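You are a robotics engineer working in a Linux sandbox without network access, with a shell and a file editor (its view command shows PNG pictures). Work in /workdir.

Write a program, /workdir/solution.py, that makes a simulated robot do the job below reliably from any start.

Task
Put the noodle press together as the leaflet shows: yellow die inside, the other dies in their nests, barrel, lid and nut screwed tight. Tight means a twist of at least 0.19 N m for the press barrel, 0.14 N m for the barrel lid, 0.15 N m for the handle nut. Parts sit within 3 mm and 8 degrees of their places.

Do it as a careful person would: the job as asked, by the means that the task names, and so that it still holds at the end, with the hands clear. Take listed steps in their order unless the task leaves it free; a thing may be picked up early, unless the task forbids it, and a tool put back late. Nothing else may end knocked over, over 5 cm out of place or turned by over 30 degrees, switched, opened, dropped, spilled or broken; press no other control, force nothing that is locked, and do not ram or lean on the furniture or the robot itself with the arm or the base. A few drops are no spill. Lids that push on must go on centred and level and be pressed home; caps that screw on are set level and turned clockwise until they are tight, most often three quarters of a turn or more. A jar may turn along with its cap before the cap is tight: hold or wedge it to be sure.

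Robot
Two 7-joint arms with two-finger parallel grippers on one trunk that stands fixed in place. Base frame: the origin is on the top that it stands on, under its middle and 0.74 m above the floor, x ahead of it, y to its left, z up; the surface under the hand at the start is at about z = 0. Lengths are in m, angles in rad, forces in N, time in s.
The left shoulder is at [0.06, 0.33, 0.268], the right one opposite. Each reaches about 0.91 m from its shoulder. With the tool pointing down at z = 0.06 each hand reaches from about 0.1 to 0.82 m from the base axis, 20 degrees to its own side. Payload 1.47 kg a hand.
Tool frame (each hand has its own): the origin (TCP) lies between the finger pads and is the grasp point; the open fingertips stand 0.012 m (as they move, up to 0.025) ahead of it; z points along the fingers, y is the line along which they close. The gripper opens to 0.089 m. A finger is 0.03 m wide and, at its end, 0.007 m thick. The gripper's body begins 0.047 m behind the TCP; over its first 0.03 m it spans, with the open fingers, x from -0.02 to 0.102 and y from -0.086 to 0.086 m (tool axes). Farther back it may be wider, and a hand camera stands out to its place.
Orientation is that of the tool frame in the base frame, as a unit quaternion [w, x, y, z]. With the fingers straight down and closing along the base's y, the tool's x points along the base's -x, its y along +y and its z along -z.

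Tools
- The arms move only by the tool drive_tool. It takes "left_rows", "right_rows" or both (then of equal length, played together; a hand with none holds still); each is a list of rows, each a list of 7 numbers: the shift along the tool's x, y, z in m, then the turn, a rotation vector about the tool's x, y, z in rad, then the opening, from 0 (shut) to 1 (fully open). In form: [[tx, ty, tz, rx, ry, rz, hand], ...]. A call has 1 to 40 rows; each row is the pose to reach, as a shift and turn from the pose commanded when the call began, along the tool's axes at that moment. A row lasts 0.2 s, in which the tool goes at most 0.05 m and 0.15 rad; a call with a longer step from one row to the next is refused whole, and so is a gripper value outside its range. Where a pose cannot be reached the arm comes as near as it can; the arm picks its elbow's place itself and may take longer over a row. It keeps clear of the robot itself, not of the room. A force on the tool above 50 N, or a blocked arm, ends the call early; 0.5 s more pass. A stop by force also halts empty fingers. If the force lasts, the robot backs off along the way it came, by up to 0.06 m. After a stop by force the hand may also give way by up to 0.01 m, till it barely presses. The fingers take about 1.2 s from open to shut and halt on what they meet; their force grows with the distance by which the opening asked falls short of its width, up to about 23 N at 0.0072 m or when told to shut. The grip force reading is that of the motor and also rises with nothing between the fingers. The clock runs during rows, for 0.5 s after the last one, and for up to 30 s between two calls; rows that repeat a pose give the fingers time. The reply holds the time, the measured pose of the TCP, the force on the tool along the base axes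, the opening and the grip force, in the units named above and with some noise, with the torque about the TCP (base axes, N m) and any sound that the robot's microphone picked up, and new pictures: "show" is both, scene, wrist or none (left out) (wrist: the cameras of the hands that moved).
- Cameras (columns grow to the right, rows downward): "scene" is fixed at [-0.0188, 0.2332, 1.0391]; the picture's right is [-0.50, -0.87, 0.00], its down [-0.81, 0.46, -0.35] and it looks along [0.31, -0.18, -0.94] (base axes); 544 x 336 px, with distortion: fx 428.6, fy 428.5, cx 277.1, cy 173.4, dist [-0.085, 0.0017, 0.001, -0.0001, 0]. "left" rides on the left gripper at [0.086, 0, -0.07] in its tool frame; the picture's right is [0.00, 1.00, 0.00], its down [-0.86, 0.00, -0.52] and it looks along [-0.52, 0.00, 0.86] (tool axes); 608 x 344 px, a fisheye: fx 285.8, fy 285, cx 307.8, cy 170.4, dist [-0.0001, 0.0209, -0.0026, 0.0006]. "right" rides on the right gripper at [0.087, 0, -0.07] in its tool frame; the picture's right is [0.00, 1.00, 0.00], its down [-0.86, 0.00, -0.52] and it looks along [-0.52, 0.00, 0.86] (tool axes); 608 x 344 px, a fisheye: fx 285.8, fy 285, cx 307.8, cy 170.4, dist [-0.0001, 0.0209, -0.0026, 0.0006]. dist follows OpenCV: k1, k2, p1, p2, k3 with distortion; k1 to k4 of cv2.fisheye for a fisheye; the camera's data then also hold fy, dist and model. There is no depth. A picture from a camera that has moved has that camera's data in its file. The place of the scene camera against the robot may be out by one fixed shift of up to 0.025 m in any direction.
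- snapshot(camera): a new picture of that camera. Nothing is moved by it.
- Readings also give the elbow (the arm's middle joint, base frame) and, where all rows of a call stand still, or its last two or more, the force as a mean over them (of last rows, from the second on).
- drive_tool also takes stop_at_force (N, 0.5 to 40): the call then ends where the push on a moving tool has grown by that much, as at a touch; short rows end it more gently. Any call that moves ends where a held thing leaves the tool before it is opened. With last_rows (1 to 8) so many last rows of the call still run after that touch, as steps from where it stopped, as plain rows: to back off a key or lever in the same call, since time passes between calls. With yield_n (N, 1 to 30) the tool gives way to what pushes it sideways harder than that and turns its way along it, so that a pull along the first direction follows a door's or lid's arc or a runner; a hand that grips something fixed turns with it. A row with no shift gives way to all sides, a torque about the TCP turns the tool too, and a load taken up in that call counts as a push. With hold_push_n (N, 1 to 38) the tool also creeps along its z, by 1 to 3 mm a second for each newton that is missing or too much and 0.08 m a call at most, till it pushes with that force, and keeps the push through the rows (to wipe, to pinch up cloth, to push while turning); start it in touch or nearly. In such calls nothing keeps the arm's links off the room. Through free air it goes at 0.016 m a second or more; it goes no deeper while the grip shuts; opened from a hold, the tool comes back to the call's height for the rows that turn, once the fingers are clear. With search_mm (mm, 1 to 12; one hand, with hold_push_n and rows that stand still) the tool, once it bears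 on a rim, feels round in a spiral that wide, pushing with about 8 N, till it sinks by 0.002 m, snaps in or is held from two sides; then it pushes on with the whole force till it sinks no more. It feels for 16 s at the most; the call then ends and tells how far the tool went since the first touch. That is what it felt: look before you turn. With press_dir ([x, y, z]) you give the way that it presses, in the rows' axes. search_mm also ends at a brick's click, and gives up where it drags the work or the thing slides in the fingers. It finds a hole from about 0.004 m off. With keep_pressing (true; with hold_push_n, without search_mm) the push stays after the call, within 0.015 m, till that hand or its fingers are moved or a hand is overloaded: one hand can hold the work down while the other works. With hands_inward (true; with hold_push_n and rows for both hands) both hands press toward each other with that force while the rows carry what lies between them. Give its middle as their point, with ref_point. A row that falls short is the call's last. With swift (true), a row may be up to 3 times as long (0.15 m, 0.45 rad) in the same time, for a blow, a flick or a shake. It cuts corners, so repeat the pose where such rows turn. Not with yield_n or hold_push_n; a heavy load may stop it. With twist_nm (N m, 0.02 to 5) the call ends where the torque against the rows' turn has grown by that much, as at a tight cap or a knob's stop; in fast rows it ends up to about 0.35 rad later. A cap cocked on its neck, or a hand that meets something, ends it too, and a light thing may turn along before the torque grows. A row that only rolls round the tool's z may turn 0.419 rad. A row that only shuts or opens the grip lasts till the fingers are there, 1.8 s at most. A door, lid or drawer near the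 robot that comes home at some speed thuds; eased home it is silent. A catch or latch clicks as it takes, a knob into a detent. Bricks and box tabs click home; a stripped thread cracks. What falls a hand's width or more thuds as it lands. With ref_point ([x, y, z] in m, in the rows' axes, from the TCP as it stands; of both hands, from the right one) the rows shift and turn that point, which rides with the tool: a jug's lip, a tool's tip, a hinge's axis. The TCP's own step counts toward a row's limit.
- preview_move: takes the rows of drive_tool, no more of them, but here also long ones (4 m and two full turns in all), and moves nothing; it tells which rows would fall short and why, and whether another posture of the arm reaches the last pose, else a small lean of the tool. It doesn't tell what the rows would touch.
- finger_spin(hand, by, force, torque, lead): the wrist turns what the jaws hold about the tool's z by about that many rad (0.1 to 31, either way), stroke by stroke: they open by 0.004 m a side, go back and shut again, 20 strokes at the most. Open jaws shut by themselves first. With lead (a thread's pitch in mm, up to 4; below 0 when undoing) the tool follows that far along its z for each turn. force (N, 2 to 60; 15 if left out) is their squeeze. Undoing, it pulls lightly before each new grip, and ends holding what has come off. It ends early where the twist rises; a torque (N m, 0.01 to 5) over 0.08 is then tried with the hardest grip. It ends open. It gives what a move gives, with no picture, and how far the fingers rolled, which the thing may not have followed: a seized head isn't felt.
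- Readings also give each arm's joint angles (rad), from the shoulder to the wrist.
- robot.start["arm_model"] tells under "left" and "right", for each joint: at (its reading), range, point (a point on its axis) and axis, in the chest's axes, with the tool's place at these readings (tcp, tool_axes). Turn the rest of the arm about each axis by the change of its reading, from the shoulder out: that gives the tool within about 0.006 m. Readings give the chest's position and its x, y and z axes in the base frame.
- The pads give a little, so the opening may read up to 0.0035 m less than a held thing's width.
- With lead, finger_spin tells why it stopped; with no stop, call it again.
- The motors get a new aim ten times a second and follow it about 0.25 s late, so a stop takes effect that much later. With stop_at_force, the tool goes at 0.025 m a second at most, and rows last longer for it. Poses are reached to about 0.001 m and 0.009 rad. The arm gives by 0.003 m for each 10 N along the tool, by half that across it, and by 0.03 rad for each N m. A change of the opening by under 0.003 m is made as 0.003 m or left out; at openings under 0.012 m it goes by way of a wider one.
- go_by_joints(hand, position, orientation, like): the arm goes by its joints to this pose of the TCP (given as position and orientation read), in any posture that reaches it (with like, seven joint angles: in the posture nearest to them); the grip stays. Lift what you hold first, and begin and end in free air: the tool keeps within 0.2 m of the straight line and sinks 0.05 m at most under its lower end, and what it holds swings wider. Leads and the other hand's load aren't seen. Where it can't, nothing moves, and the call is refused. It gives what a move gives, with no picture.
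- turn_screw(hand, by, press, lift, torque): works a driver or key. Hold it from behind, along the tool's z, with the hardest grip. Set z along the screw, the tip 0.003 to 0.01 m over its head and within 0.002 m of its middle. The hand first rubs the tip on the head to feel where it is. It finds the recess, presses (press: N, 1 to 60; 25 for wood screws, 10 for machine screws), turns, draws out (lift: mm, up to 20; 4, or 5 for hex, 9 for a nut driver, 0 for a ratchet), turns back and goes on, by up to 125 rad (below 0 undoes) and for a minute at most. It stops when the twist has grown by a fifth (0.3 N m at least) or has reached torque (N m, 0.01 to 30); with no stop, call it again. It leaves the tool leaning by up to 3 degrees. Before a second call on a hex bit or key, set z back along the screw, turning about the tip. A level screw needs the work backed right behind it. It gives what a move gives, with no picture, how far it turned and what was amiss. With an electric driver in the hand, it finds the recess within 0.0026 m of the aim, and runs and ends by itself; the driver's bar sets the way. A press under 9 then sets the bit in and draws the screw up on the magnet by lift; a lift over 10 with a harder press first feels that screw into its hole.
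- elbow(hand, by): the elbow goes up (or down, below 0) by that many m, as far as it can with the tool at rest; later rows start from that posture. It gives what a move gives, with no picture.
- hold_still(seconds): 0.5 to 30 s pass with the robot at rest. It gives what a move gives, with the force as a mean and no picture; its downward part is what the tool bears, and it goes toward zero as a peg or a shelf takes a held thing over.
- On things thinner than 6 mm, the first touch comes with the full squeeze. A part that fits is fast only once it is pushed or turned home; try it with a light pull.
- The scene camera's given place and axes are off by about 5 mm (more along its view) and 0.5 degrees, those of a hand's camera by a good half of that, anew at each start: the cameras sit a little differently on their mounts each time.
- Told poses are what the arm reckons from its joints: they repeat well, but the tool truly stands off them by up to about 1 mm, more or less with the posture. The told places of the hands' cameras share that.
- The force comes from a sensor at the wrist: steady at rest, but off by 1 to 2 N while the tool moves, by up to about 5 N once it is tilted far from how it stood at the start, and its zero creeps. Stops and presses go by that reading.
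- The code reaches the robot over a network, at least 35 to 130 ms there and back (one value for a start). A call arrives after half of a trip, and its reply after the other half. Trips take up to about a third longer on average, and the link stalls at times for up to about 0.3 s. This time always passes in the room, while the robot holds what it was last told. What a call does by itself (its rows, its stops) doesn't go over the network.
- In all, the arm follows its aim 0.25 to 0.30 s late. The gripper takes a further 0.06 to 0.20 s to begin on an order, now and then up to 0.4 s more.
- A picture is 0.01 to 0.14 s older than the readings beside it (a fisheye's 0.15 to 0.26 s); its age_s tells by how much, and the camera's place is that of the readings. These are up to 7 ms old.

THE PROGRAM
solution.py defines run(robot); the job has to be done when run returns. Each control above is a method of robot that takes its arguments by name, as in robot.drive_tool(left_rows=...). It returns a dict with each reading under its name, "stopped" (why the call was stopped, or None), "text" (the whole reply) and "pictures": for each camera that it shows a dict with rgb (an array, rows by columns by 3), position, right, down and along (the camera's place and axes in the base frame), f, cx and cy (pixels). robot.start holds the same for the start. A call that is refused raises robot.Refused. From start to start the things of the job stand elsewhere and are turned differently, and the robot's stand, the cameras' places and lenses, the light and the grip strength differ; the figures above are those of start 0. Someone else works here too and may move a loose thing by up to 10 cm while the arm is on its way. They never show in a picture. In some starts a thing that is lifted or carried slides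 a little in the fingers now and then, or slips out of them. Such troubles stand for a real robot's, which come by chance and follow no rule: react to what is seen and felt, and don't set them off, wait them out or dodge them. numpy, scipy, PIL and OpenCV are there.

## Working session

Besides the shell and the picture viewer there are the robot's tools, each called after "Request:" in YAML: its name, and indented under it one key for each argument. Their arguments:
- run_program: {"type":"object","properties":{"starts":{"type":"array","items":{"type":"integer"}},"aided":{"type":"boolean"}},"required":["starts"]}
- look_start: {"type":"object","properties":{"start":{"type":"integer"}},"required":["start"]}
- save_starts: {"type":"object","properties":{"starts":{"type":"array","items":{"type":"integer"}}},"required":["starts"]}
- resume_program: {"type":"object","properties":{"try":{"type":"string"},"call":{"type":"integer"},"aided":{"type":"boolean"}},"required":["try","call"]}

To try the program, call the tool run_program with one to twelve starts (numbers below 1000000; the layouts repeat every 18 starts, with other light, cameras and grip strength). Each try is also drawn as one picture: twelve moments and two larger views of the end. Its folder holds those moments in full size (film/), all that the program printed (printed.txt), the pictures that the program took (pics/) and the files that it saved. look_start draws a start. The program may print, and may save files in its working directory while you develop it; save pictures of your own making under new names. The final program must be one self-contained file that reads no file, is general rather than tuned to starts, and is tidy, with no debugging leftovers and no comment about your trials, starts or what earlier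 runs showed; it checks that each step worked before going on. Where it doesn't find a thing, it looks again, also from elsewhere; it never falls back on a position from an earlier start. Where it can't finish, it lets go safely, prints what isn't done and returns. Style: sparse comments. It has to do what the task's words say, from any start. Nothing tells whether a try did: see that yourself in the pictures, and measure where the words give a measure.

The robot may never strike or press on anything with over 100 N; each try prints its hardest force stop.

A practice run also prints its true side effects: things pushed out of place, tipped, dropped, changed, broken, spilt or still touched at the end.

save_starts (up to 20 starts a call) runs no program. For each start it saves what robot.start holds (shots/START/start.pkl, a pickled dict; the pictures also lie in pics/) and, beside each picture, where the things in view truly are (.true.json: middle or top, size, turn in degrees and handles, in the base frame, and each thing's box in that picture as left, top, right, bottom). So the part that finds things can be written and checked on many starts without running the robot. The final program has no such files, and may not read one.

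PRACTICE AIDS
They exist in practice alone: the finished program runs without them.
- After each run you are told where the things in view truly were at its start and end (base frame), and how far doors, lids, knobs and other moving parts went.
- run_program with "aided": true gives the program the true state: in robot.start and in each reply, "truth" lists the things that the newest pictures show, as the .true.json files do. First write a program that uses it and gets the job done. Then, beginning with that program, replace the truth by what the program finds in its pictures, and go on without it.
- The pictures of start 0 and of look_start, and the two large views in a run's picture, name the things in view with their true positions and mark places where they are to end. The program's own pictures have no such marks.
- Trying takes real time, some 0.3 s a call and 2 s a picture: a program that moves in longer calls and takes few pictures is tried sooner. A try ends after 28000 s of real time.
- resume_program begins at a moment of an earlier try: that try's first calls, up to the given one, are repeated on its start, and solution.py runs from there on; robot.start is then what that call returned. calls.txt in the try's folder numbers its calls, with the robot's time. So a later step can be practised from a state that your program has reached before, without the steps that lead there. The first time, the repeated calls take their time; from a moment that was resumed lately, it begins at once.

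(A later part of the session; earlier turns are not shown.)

View /workdir/tmp/w0.png

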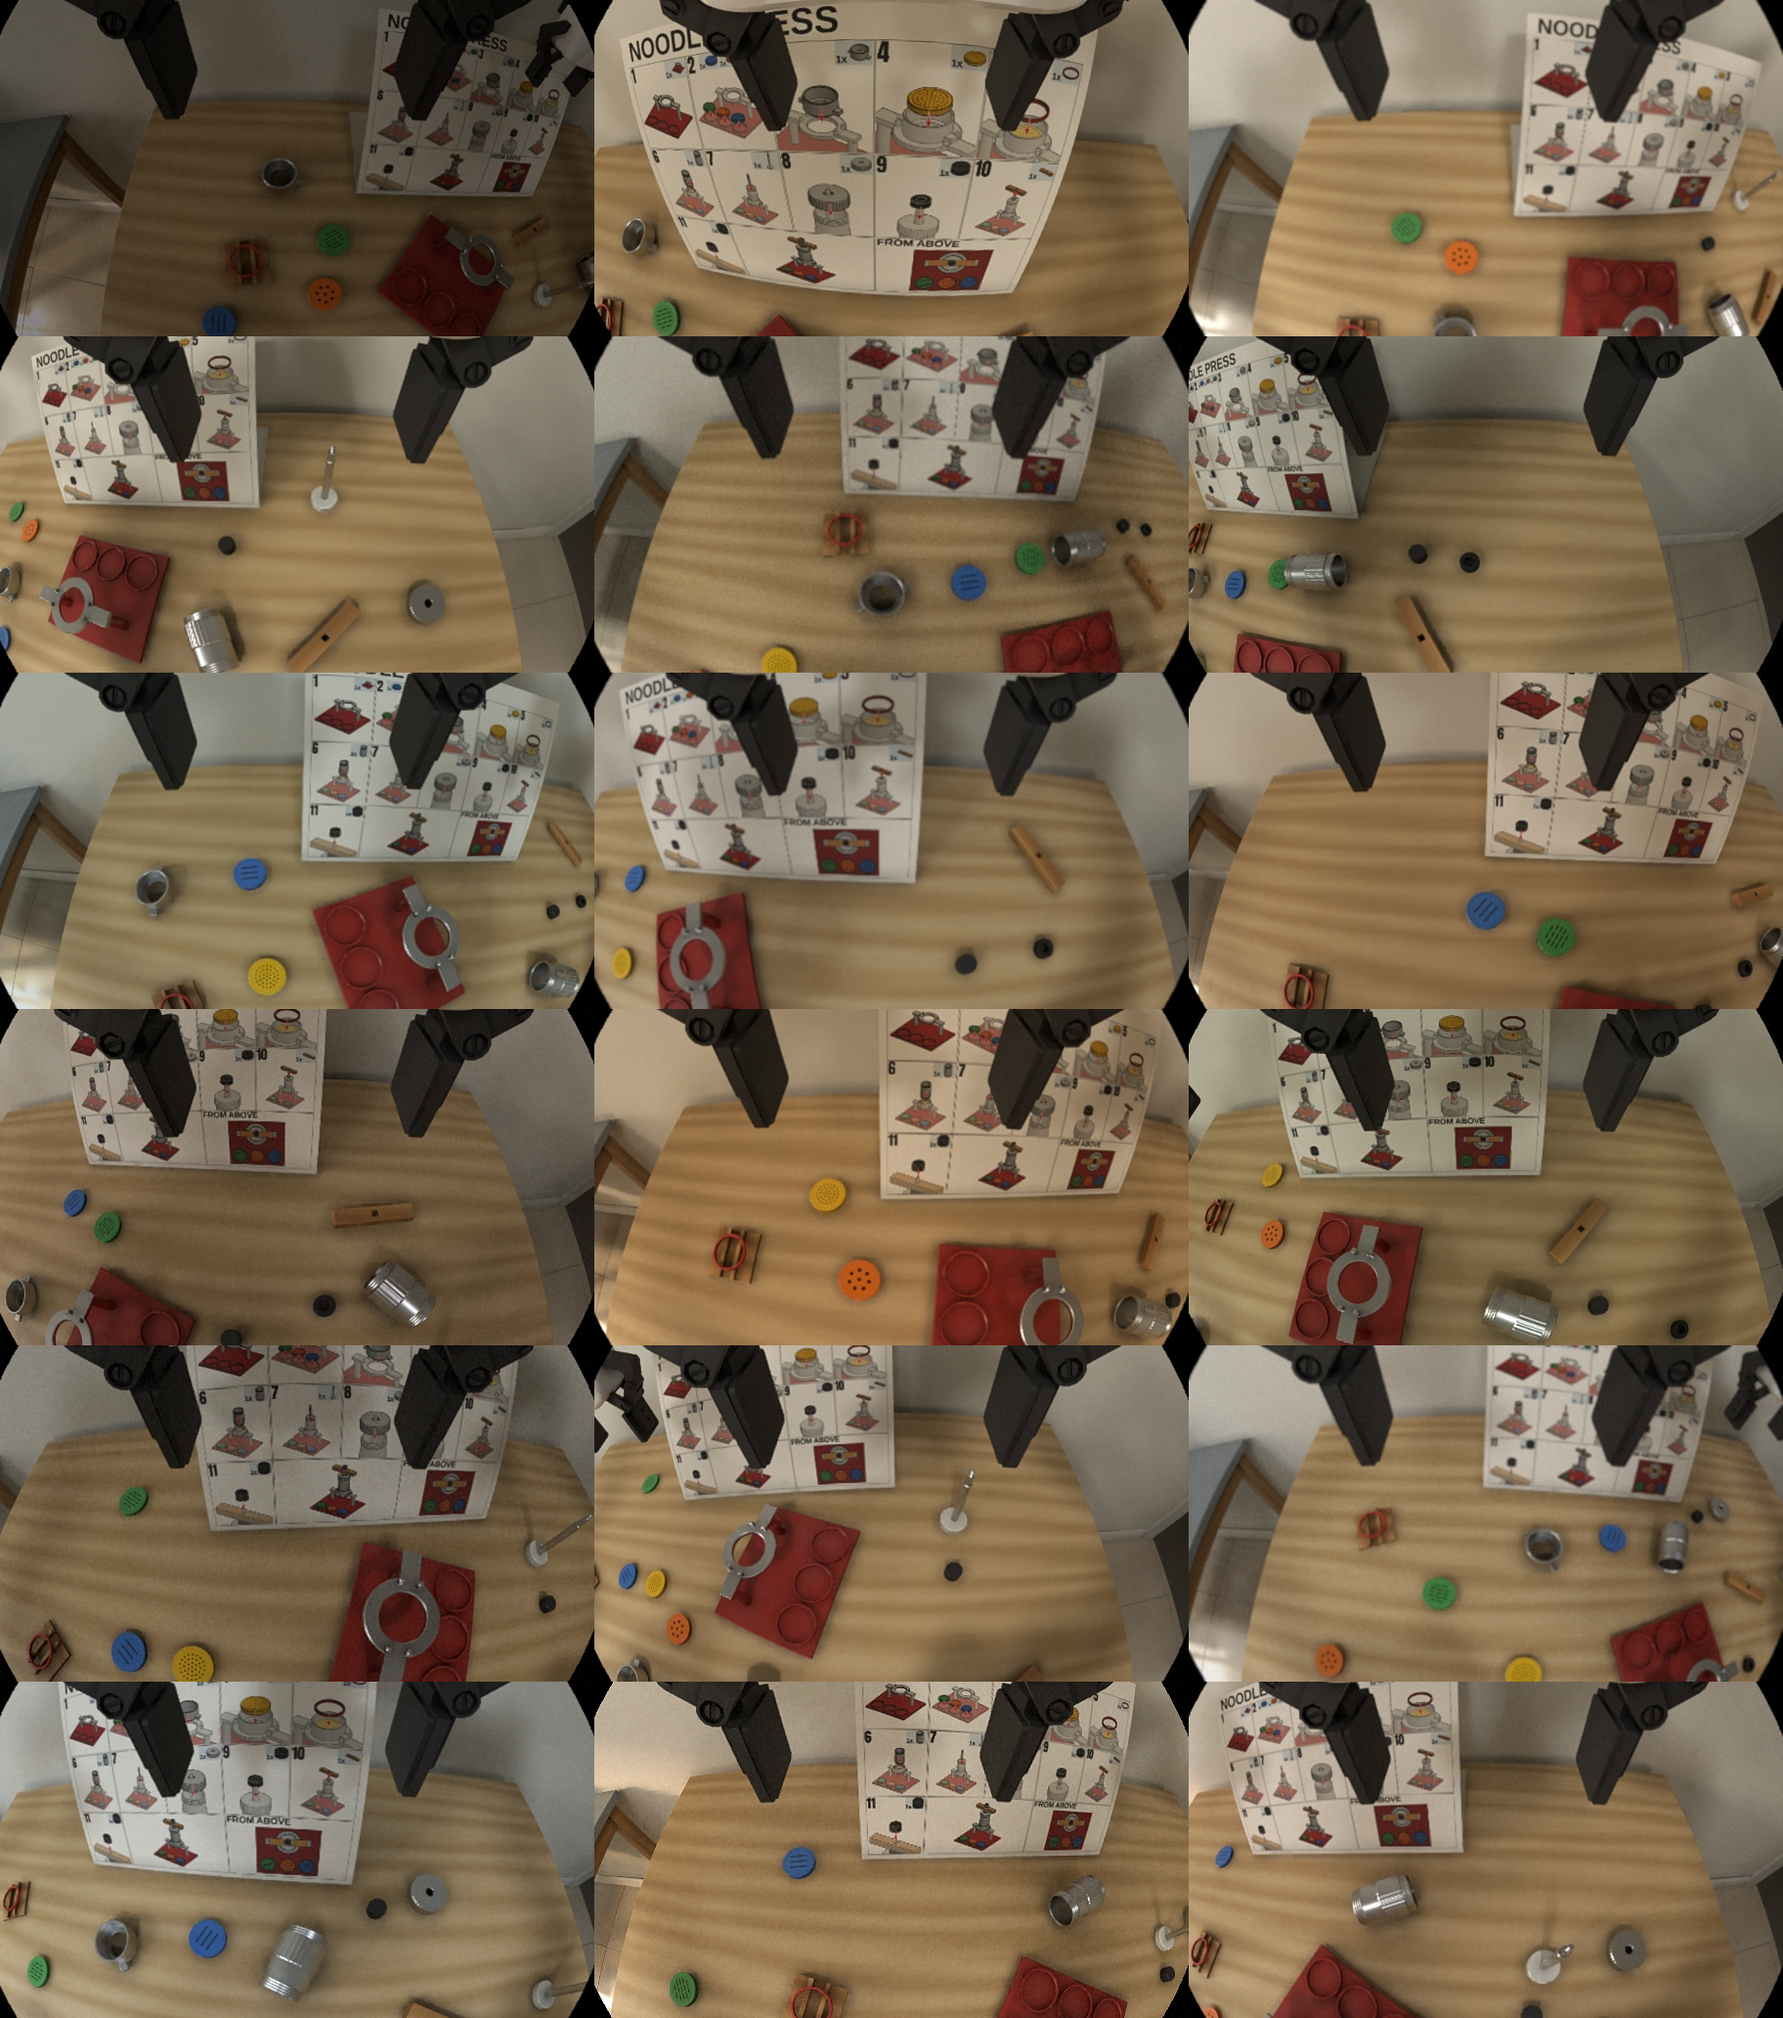

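```bash
cd /workdir
cat > solution.py <<'EOF'
import numpy as np, pickle
from scipy.spatial.transform import Rotation as Rot

def R_of(q): return Rot.from_quat([q[1],q[2],q[3],q[0]]).as_matrix()
def down(yaw=0.0, pitch=0.0):
    return Rot.from_euler('z',yaw).as_matrix()@np.diag([-1.,1,-1])@Rot.from_euler('y',pitch).as_matrix()

class Bot:
    def __init__(s,robot):
        s.r=robot; s.last=robot.start; s.g={'left':1.0,'right':1.0}; s.log=[]
    def pose(s,h): return np.array(s.last[h+'_position']),R_of(s.last[h+'_orientation'])
    def move(s,h,p,R,g=None,v=0.045,**kw):
        if g is not None: s.g[h]=g
        p0,R0=s.pose(h)
        d=R0.T@(np.array(p)-p0); w=Rot.from_matrix(R0.T@R).as_rotvec()
        n=int(max(np.linalg.norm(d)/v,np.linalg.norm(w)/0.13))+1
        rows=[[*(d*k/n),*(w*k/n),s.g[h]] for k in range(1,n+1)]
        rows=[[float(x) for x in r] for r in rows]
        s.last=s.r.drive_tool(**{h+'_rows':rows},**kw)
        print(h,'->',np.round(p,4),'got',s.last[h+'_position'],s.last['stopped'],s.last['t'])
        return s.last
    def snap(s,c,tag):
        r=s.r.snapshot(camera=c)
        s.log.append((tag,r)); return r

def run(robot):
    b=Bot(robot)
    T={t['name']:t for t in robot.start['truth']} if isinstance(robot.start['truth'],list) else robot.start['truth']
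    print(robot.start['truth'])
    def view(h,c,dist,yaw,elev,tag):
        # camera looks at c from dist, with elev = angle of view below horizontal
        a=np.array([np.cos(yaw)*np.cos(elev),np.sin(yaw)*np.cos(elev),-np.sin(elev)])
        pitch=(elev-np.radians(58.9))
        R=down(yaw,pitch)
        al=R@np.array([-0.516,0,0.8565])
        p=np.array(c)-al*dist-R@np.array([0.086,0,-0.07])
        p0,R0=b.pose(h)
        if np.linalg.norm(p[:2]-p0[:2])>0.1:
            b.move(h,[p0[0],p0[1],0.22],R0); b.move(h,[p[0],p[1],0.22],R)
        r=b.move(h,p,R)
        print(tag,al,a)
        r=b.snap(h,tag)
        return r
    c=lambda n:np.array(T[n]['centre'])
    r=view('left',c('press stand')+[0,0,0.03],0.2,-0.5,np.radians(59),'stand')
    print(r['text']); print({k:v for k,v in r.items() if k not in('pictures','text')}); print(b.last['text'])
    view('left',c('press stand')+[0.0,-0.04,0.04],0.15,-0.5,np.radians(80),'stand2')
    view('left',c('die holder'),0.12,0,np.radians(59),'holder')
    view('left',c('die holder'),0.12,0,np.radians(85),'holder2')
    view('left',c('barrel gasket'),0.12,0,np.radians(59),'gasket')
    view('left',c('thin noodle die'),0.12,0,np.radians(59),'yellow')
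    b.move('left',[0.3,0.35,0.3],down())
    view('right',c('press barrel'),0.14,0.3,np.radians(59),'barrel')
    view('right',c('press barrel'),0.14,1.2,np.radians(59),'barrel2')
    view('right',c('handle nut'),0.11,0,np.radians(59),'nut')
    view('right',c('buffer ring'),0.11,0,np.radians(59),'ring')
    view('right',c('press handle'),0.12,0,np.radians(59),'handle')
    view('right',c('barrel lid')+[0,0,0.0],0.24,1.2,np.radians(59),'lid')
    view('right',c('press plunger')+[0,0,0.06],0.14,1.2,np.radians(59),'plunger')
    for y in (-0.1,0.05):
      for z,x in ((0.2,0.63),(0.08,0.55)):
        view('right',[x,y,z],0.2,0,np.radians(40),'leaf')
    pickle.dump(b.log,open('log.pkl','wb'))
EOF
```

```text
(no output)
```

Request:
run_program:
  starts: [3]
  aided: true

```text
start 3: the program ran to its end; ended at 64 s after 57 calls; force stops 0; side effects: none; picture: runs/003_start3/film.png
truly, at the start (base frame, m): press stand middle [0.352, 0.105, 0.04], turned -162.0 degrees; thin noodle die middle [0.328, 0.278, 0.005], turned -120.0 degrees; flat noodle die middle [0.162, 0.052, 0.005], turned -161.0 degrees; thick noodle die middle [0.178, 0.294, 0.005], turned 81.0 degrees; wide noodle die middle [0.482, 0.31, 0.005], turned -83.0 degrees; die holder middle [0.445, 0.458, 0.015], turned -175.0 degrees; barrel gasket middle [0.269, 0.398, 0.017], turned -63.0 degrees; press plunger middle [0.158, -0.295, 0.066], turned -62.0 degrees; buffer ring middle [0.389, -0.364, 0.006], turned 45.0 degrees; press handle middle [0.53, -0.384, 0.008], turned -153.0 degrees; press barrel middle [0.259, -0.186, 0.028], turned 68.0 degrees; barrel lid middle [0.156, -0.202, 0.009], turned -68.0 degrees; handle nut middle [0.381, -0.249, 0.009],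 turned 154.0 degrees; leaflet middle [0.596, 0.019, 0.133], turned -91.0 degrees; wooden rest middle [0.269, 0.398, 0.007], turned -63.0 degrees
truly, at the end (base frame, m): press stand middle [0.352, 0.105, 0.04], turned -162.0 degrees; thin noodle die middle [0.328, 0.278, 0.005], turned -120.0 degrees; flat noodle die middle [0.162, 0.052, 0.005], turned -161.0 degrees; thick noodle die middle [0.178, 0.294, 0.005], turned 81.0 degrees; wide noodle die middle [0.482, 0.31, 0.005], turned -83.0 degrees; die holder middle [0.445, 0.458, 0.015], turned -175.0 degrees; barrel gasket middle [0.269, 0.398, 0.017], turned -63.0 degrees; press plunger middle [0.158, -0.295, 0.066], turned -62.0 degrees; buffer ring middle [0.389, -0.364, 0.006], turned 45.0 degrees; press handle middle [0.53, -0.384, 0.008], turned -153.0 degrees; press barrel middle [0.259, -0.186, 0.028], turned 68.0 degrees; barrel lid middle [0.156, -0.202, 0.009], turned -68.0 degrees; handle nut middle [0.381, -0.249, 0.009], turned 154.0 degrees; leaflet middle [0.596, 0.019, 0.133], turned -91.0 degrees; wooden rest middle [0.269, 0.398, 0.007], turned -63.0 degrees
0.85739928] [ 0.49203467  0.15220416 -0.8571673 ]
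right -> [ 0.264  -0.1731  0.0779] got [0.2639, -0.1721, 0.0784] None 31.6
barrel2 [ 0.18643464  0.47953816 -0.85739928] [ 0.18662804  0.48003562 -0.8571673 ]
right -> [ 0.2639 -0.1721  0.22  ] got [0.2642, -0.1728, 0.2198] None 33.0
right -> [ 0.4103 -0.249   0.22  ] got [0.4108, -0.2491, 0.2196] None 35.6
right -> [ 0.4103 -0.249   0.0332] got [0.4105, -0.2486, 0.0334] None 37.2
nut [ 0.51450434  0.         -0.85739928] [ 0.51503807  0.         -0.8571673 ]
right -> [ 0.4105 -0.2486  0.22  ] got [0.4107, -0.2491, 0.2197] None 38.8
right -> [ 0.4183 -0.364   0.22  ] got [0.4192, -0.3632, 0.2204] None 40.8
right -> [ 0.4183 -0.364   0.0302] got [0.4168, -0.3645, 0.0295] None 42.4
ring [ 0.51450434  0.         -0.85739928] [ 0.51503807  0.         -0.8571673 ]
right -> [ 0.4168 -0.3645  0.22  ] got [0.4174, -0.3653, 0.2203] None 44.8
right -> [ 0.5541 -0.384   0.22  ] got [0.554, -0.3839, 0.2206] None 46.4
right -> [ 0.5541 -0.384   0.0407] got [0.5552, -0.3839, 0.0408] None 47.7
handle [ 0.51450434  0.         -0.85739928] [ 0.51503807  0.         -0.8571673 ]
right -> [ 0.5552 -0.3839  0.22  ] got [0.5538, -0.3844, 0.2198] None 49.2
right -> [ 0.1424 -0.237   0.22  ] got [0.1863, -0.2535, 0.2195] None 51.7
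right -> [ 0.1424 -0.237   0.1446] got [0.1865, -0.2534, 0.2197] None 52.5
lid [ 0.18643464  0.47953816 -0.85739928] [ 0.18662804  0.48003562 -0.8571673 ]
right -> [ 0.163  -0.2821  0.1759] got [0.1864, -0.2534, 0.2197] None 53.4
plunger [ 0.18643464  0.47953816 -0.85739928] [ 0.18662804  0.48003562 -0.8571673 ]
right -> [ 0.1864 -0.2534  0.22  ] got [0.1864, -0.2534, 0.2197] None 54.2
right -> [ 0.5809 -0.1     0.22  ] got [0.5802, -0.0985, 0.2189] None 56.8
right -> [ 0.5809 -0.1     0.2903] got [0.5807, -0.1003, 0.2905] None 57.7
leaf [ 0.76561531  0.         -0.64318072] [ 0.76604444  0.         -0.64278761]
right -> [ 0.5009 -0.1     0.1703] got [0.501, -0.1003, 0.1696] None 59.3
leaf [ 0.76561531  0.         -0.64318072] [ 0.76604444  0.         -0.64278761]
right -> [ 0.501  -0.1003  0.22  ] got [0.5017, -0.1002, 0.2204] None 60.6
right -> [0.5809 0.05   0.22  ] got [0.5807, 0.0503, 0.2194] None 61.9
right -> [0.5809 0.05   0.2903] got [0.5803, 0.0497, 0.2906] None 62.9
leaf [ 0.76561531  0.         -0.64318072] [ 0.76604444  0.         -0.64278761]
right -> [0.5009 0.05   0.1703] got [0.5014, 0.0496, 0.17] None 64.4
leaf [ 0.76561531  0.         -0.64318072] [ 0.76604444  0.         -0.64278761]
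```

```bash
cd /workdir; ls runs/003_start3 runs/003_start3/pics | head -60; head -c 6000 runs/003_start3/printed.txt | cut -c1-1800; head -5 runs/003_start3/calls.txt | cut -c1-300
```

```text
runs/003_start3:
calls.txt
film
film.png
log.pkl
pics
printed.txt
solution.py

runs/003_start3/pics:
000_left.json
000_left.png
000_right.json
000_right.png
000_scene.json
000_scene.png
004_left.json
004_left.png
006_left.json
006_left.png
012_left.json
012_left.png
014_left.json
014_left.png
019_left.json
019_left.png
024_left.json
024_left.png
030_right.json
030_right.png
032_right.json
032_right.png
037_right.json
037_right.png
042_right.json
042_right.png
047_right.json
047_right.png
052_right.json
052_right.png
054_right.json
054_right.png
059_right.json
059_right.png
061_right.json
061_right.png
066_right.json
066_right.png
068_right.json
068_right.png
[{'name': 'press stand', 'centre': [0.352, 0.105, 0.04], 'size': [0.204, 0.17, 0.079], 'yaw': -162.0, 'tilt': 0, 'foot_top_z': [0.0, 0.079]}, {'name': 'thin noodle die', 'centre': [0.328, 0.278, 0.005], 'size': [0.051, 0.051, 0.009], 'yaw': -120.0, 'tilt': 0, 'foot_top_z': [0.0, 0.009]}, {'name': 'flat noodle die', 'centre': [0.162, 0.052, 0.005], 'size': [0.051, 0.051, 0.009], 'yaw': -161.0, 'tilt': 0, 'foot_top_z': [0.0, 0.009]}, {'name': 'thick noodle die', 'centre': [0.178, 0.294, 0.005], 'size': [0.051, 0.051, 0.009], 'yaw': 81.0, 'tilt': 0, 'foot_top_z': [0.0, 0.009]}, {'name': 'wide noodle die', 'centre': [0.482, 0.31, 0.005], 'size': [0.051, 0.051, 0.009], 'yaw': -83.0, 'tilt': 0, 'foot_top_z': [0.0, 0.009]}, {'name': 'die holder', 'centre': [0.445, 0.458, 0.015], 'size': [0.08, 0.059, 0.03], 'yaw': -175.0, 'tilt': 0, 'foot_top_z': [0.0, 0.03]}, {'name': 'barrel gasket', 'centre': [0.269, 0.398, 0.017], 'size': [0.051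, 0.051, 0.005], 'yaw': -63.0, 'tilt': 0, 'foot_top_z': [0.014, 0.019]}, {'name': 'press plunger', 'centre': [0.158, -0.295, 0.066], 'size': [0.044, 0.044, 0.132], 'yaw': -62.0, 'tilt': 0, 'foot_top_z': [0.0, 0.133]}, {'name': 'buffer ring', 'centre': [0.389, -0.364, 0.006], 'size': [0.028, 0.028, 0.012], 'yaw': 45.0, 'tilt': 0, 'foot_top_z': [0.0, 0.012]}, {'name': 'press handle', 'centre': [0.53, -0.384, 0.008], 'size': [0.12, 0.024, 0.016], 'yaw': -153.0, 'tilt': 0, 'foot_top_z': [0.0, 0.016]}, {'name': 'press barrel', 'centre': [0.259, -0.186, 0.028], 'size': [0.055, 0.055, 0.08], 'yaw': 68.0, 'tilt': 90, 'foot_top_z': [0.0, 0.055]}, {'name': 'barrel lid', 'centre': [0.156, -0.202, 0.009], 'size': [0.059, 0.059, 0.018], 'yaw': -68.0, 'tilt': 0, 'foot_top_z': [0.0, 0.018]}, {'name': 'handle nut', 'centre': [0.381, -0.249, 0.009], 'size': [0.026, 
left -> [0.3939 0.2418 0.22  ] got [0.3933, 0.2417, 0.2196] None 1.2
left -> [0.3371 0.1132 0.22  ] got [0.3371, 0.1133, 0.2204] None 2.5
left -> [0.3371 0.1132 0.1713] got [0.3373, 0.1133, 0.1713] None 3.5
stand [ 0.45152004 -0.24666652 -0.85739928] [ 0.45198843 -0.24692241 -0.8571673 ]
taken
{'stopped': None, 'taken': '', 'truth': [{'name': 'press stand', 'centre': [0.352, 0.105, 0.04], 'size': [0.204, 0.17, 0.079], 'yaw': -162.0, 'tilt': 0, 'foot_top_z': [0.0, 0.079]}, {'name': 'thin noodle die', 'centre': [0.328, 0.278, 0.005], 'size': [0.051, 0.051, 0.009], 'yaw': -120.0, 'tilt': 0, 'foot_top_z': [0.0, 0.009]}, {'name': 'flat noodle die', 'centre': [0.162, 0.052, 0.005], 'size': [0.051, 0.051, 0.009], 'yaw': -161.0, 'tilt': 0, 'foot_top_z': [0.0, 0.009]}, {'name': 'thick noodle die', 'centre': [0.178, 0.294, 0.005], 'size': [0.051, 0.051, 0.009], 'yaw': 81.0, 'tilt': 0, 'foot_top_z': [0.0, 0.009]}, {'name': 'wide noodle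 die', 'centre': [0.482, 0.31, 0.005], 'size': [0.051, 0.051, 0.009], 'yaw': -83.0, 'tilt': 0, 'foot_top_z': [0.0, 0.009]}, {'name': 'die holder', 'centre': [0.445, 0.458, 0.015], 'size': [0.08, 0.059, 0.03], 'yaw': -175.0, 'tilt': 0, 'foot_top_z': [0.0, 0.03]}, {'name': 'barrel gasket', 'centre': [0.269, 0.398, 0.017], 'size': [0.051, 0.051, 0.005], 'yaw': -63.0, 'tilt': 0, 'foot_top_z': [0.014, 0.019]}, {'name': 'press plunger', 'centre': [0.158, -0.295, 0.066], 'size': [0.044, 0.044, 0.132], 'yaw': -62.0, 'tilt': 0, 'foot_top_z': [0.0, 0.133]}, {'name': 'buffer ring', 'centre': [0.389, -0.364, 0.006], 'size': [0.028, 0.028, 0.012], 'yaw': 45.0, 'tilt': 0, 'foot_top_z': [0.0, 0.012]}, {'name': 'press handle', 'centre': [0.53, -0.384, 0.008], 'size': [0.12, 0.024, 0.016], 'yaw': -153.0, 'tilt': 0, 'foot_top_z': [0.0, 0.016]}, {'name': 'press barrel', 'centre': [0.259, -0.186, 0.028], 'size': [0.055, 0.055, 0.08], 'yaw': 68.0, 'tilt': 90, 'foot_top_z': [0.0, 0.055]}, {'name': 'barrel lid', 'centre': [0.156, -0.202, 0.009], 'size': [0.059, 0.059, 0.018], 'yaw': -68.0, 'tilt': 0, 'foot_top_z': [0.0, 0.018]}, {'name': 'handle nut', 'centre': 
t: 3.5
left_position: [0.3373, 0.1133, 0.1713]
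left_orientation: [-0.001, 0.248, 0.969, -0.001]
left_ft_force: [-0.2, 0.2, 0.0]
left_torque: [-0.02, -0.02, 0.0]
left_grip_width: 0.0888
left_grasp_force: 0.1
left_joint angles: [1.421, -0.435, -0.724, 2.531, -0.342, 0.974, -2.702]
left_elbow: [0.0812, 0.422, 0.5499]
right_position: [0.4362, -0.1534, 0.282]
right_orientation: [-0.001, 0.0, 1.0, 0.0]
right_ft_force: [0.2, -0.2, -0.3]
right_torque: [0.03, 0.03, 0.0]
right_grip_width: 0.0888
right_grasp_force: 0.0
right_joint angles: [1.45, -0.353, -0.885, 2.098, -0.281, 1.285, -2.463]
right_elbow: [0.0919, -0.4042, 0.555]
left joints allow a turn about the tool's z of: [0.873, -6.109]
chest position: [-0.0001, 0.0001, 0.268]
chest axes: [[1.0, 0.0, 0.0], [0.0, 1.0, 0.0], [0.0, 0.0, 1.0]]
left -> [0.3775 0.0511 0.1315] got [0.3779, 0.0508, 0.132] None 5.0
stand2 [ 0.15188037 -0.08297262 -0.98483306] [ 0.15239061 -0.08325137 -0.98480775]
left -> [0.3779 0.0508 0.22  ] got [0.3779, 0.052, 0.2189] None 6.0
left -> [0.4691 0.458  0.22  ] got [0.4705, 0.4569, 0.2194] None 9.4
left -> [0.4691 0.458  0.0477] got [0.4691, 0.4568, 0.0486] None 10.8
holder [ 0.51450434  0.         -0.85739928] [ 0.51503807  0.         -0.8571673 ]
left -> [0.481  0.458  0.0338] got [0.4804, 0.4603, 0.0331] None 13.0
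holder2 [ 0.08657433  0.         -0.99616923] [ 0.08715574  0.     
1 1.2 s drive_tool
2 2.5 s drive_tool
3 3.5 s drive_tool
4 3.6 s snapshot
5 5.0 s drive_tool
```

```bash
cd /workdir; cat > sheet.py <<'EOF'
import sys,cv2,numpy as np
# usage: sheet.py out cols scale [crop x0,y0,x1,y1|-] files...
out,cols,sc,crop=sys.argv[1],int(sys.argv[2]),float(sys.argv[3]),sys.argv[4]
ims=[]
for f in sys.argv[5:]:
    im=cv2.imread(f)
    if crop!='-':
        x0,y0,x1,y1=map(int,crop.split(',')); im=im[y0:y1,x0:x1]
    if 'left' in f or 'right' in f: im=im[::-1,::-1]
    im=cv2.resize(im,None,fx=sc,fy=sc,interpolation=cv2.INTER_CUBIC if sc>1 else cv2.INTER_AREA)
    cv2.putText(im,f.split('/')[-1][:-4],(3,14),0,0.5,(0,255,255),1)
    ims.append(im)
H=max(i.shape[0] for i in ims);W=max(i.shape[1] for i in ims)
ims=[cv2.copyMakeBorder(i,0,H-i.shape[0],0,W-i.shape[1],0) for i in ims]
while len(ims)%cols: ims.append(np.zeros_like(ims[0]))
cv2.imwrite(out,np.vstack([np.hstack(ims[j:j+cols]) for j in range(0,len(ims),cols)]))
EOF
P=runs/003_start3/pics; python3 sheet.py tmp/a.png 3 2.2 184,60,432,280 $P/012_left.png $P/014_left.png $P/019_left.png $P/030_right.png $P/032_right.png $P/037_right.png $P/042_right.png $P/047_right.png $P/024_left.png;  python3 sheet.py tmp/b.png 2 1.5 - $P/004_left.png $P/006_left.png $P/059_right.png $P/061_right.png $P/066_right.png $P/068_right.png
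```

```text
(no output)
```

View /workdir/tmp/a.png

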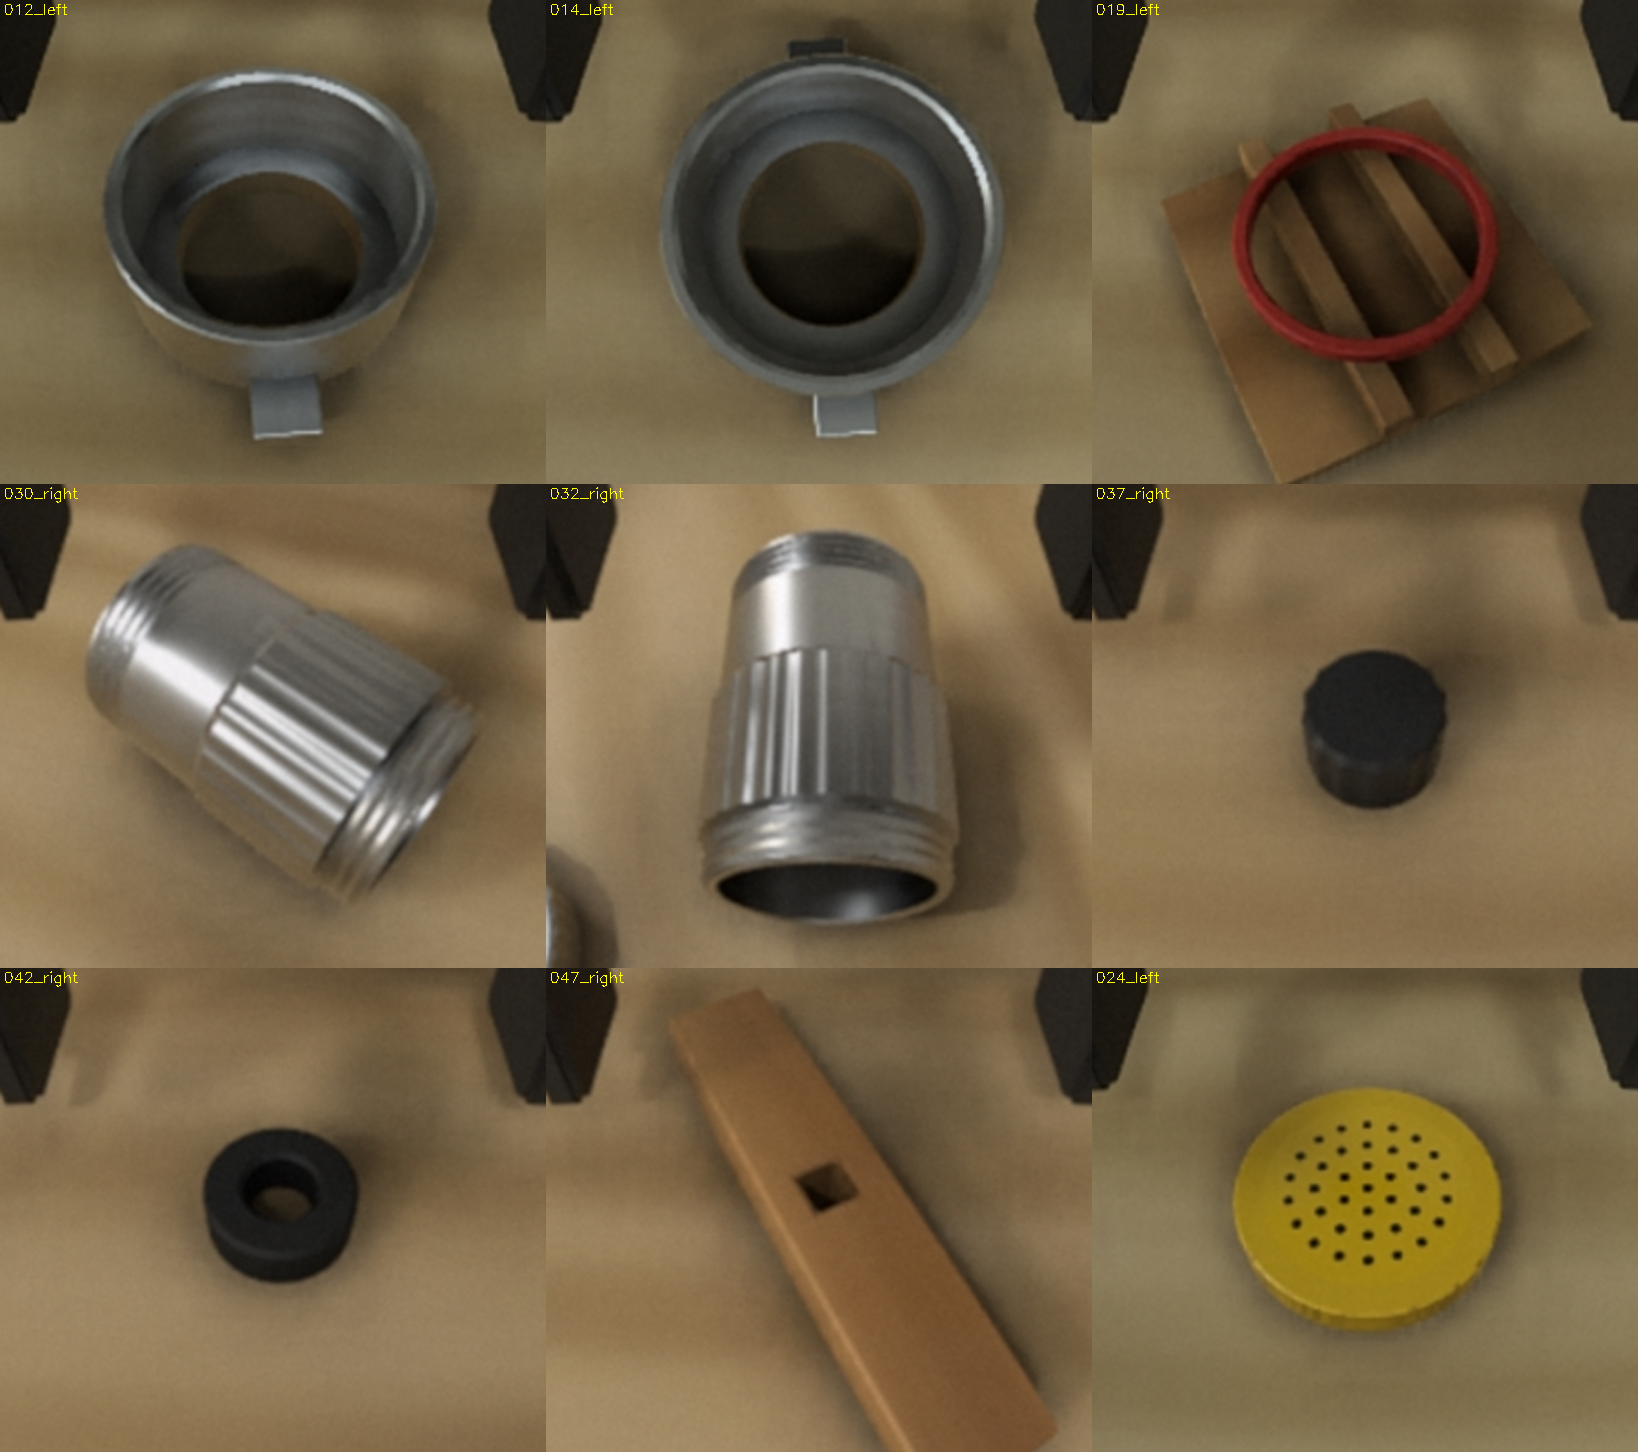

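View /workdir/tmp/b.png

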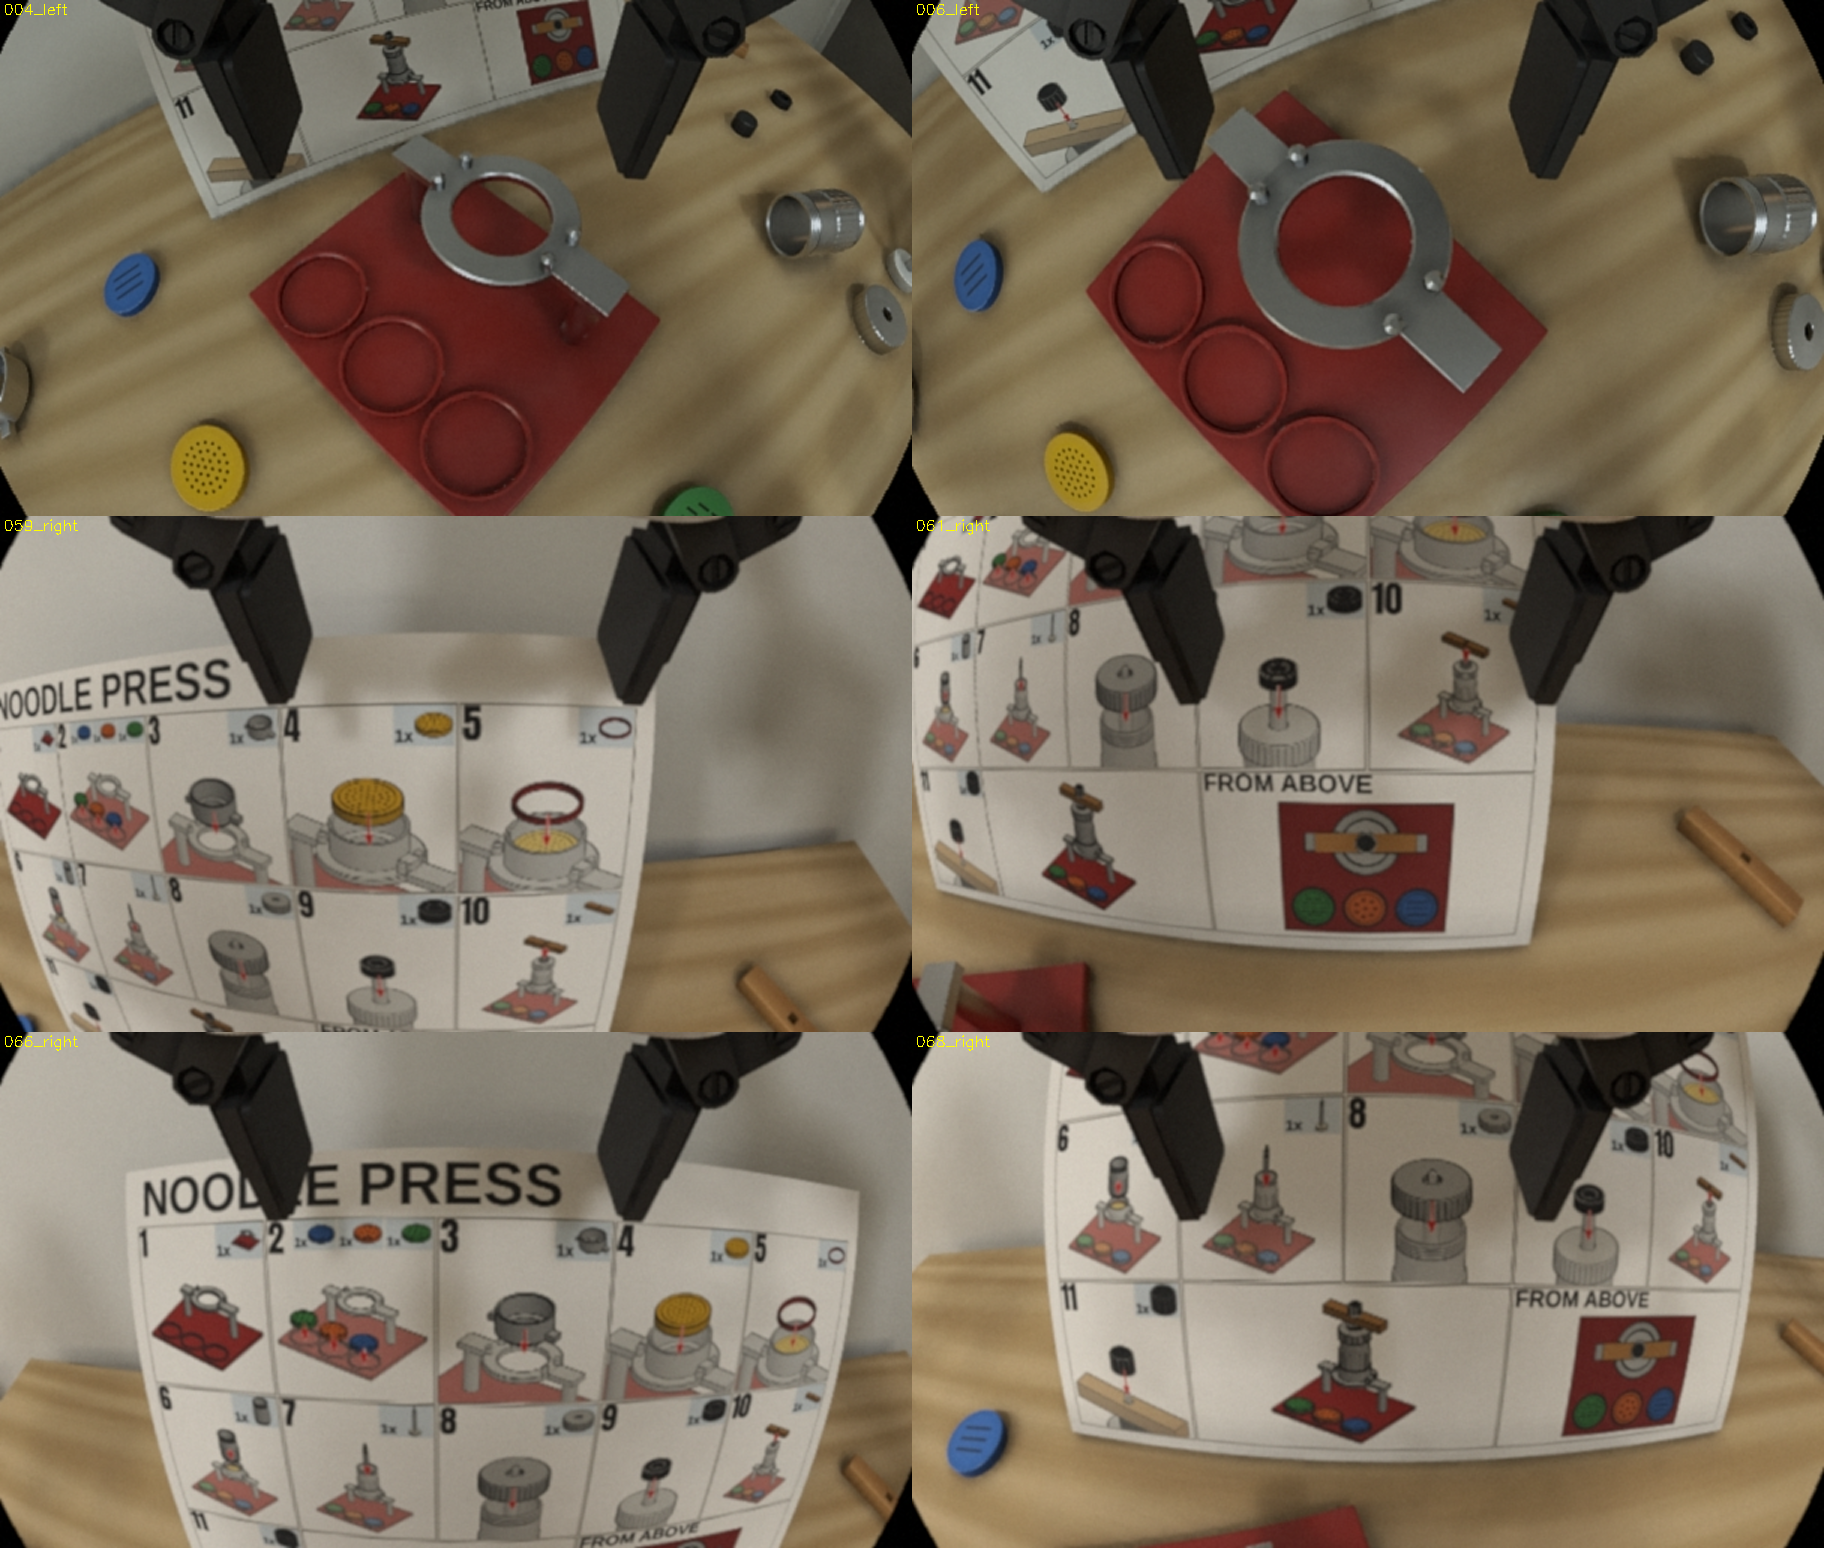

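```bash
cd /workdir; python3 - <<'EOF'
import cv2,numpy as np
P='runs/003_start3/pics/'
def crop(f,x0,y0,x1,y1,s):
    im=cv2.imread(P+f)[::-1,::-1][y0:y1,x0:x1]
    return cv2.resize(im,None,fx=s,fy=s,interpolation=cv2.INTER_LANCZOS4)
a=crop('068_right.png',95,65,395,175,5)
b=crop('066_right.png',100,150,400,260,5)
c=crop('068_right.png',220,170,520,280,5)
cv2.imwrite('tmp/a.png',np.vstack([a,b,c]))
EOF
```

```text
(no output)
```

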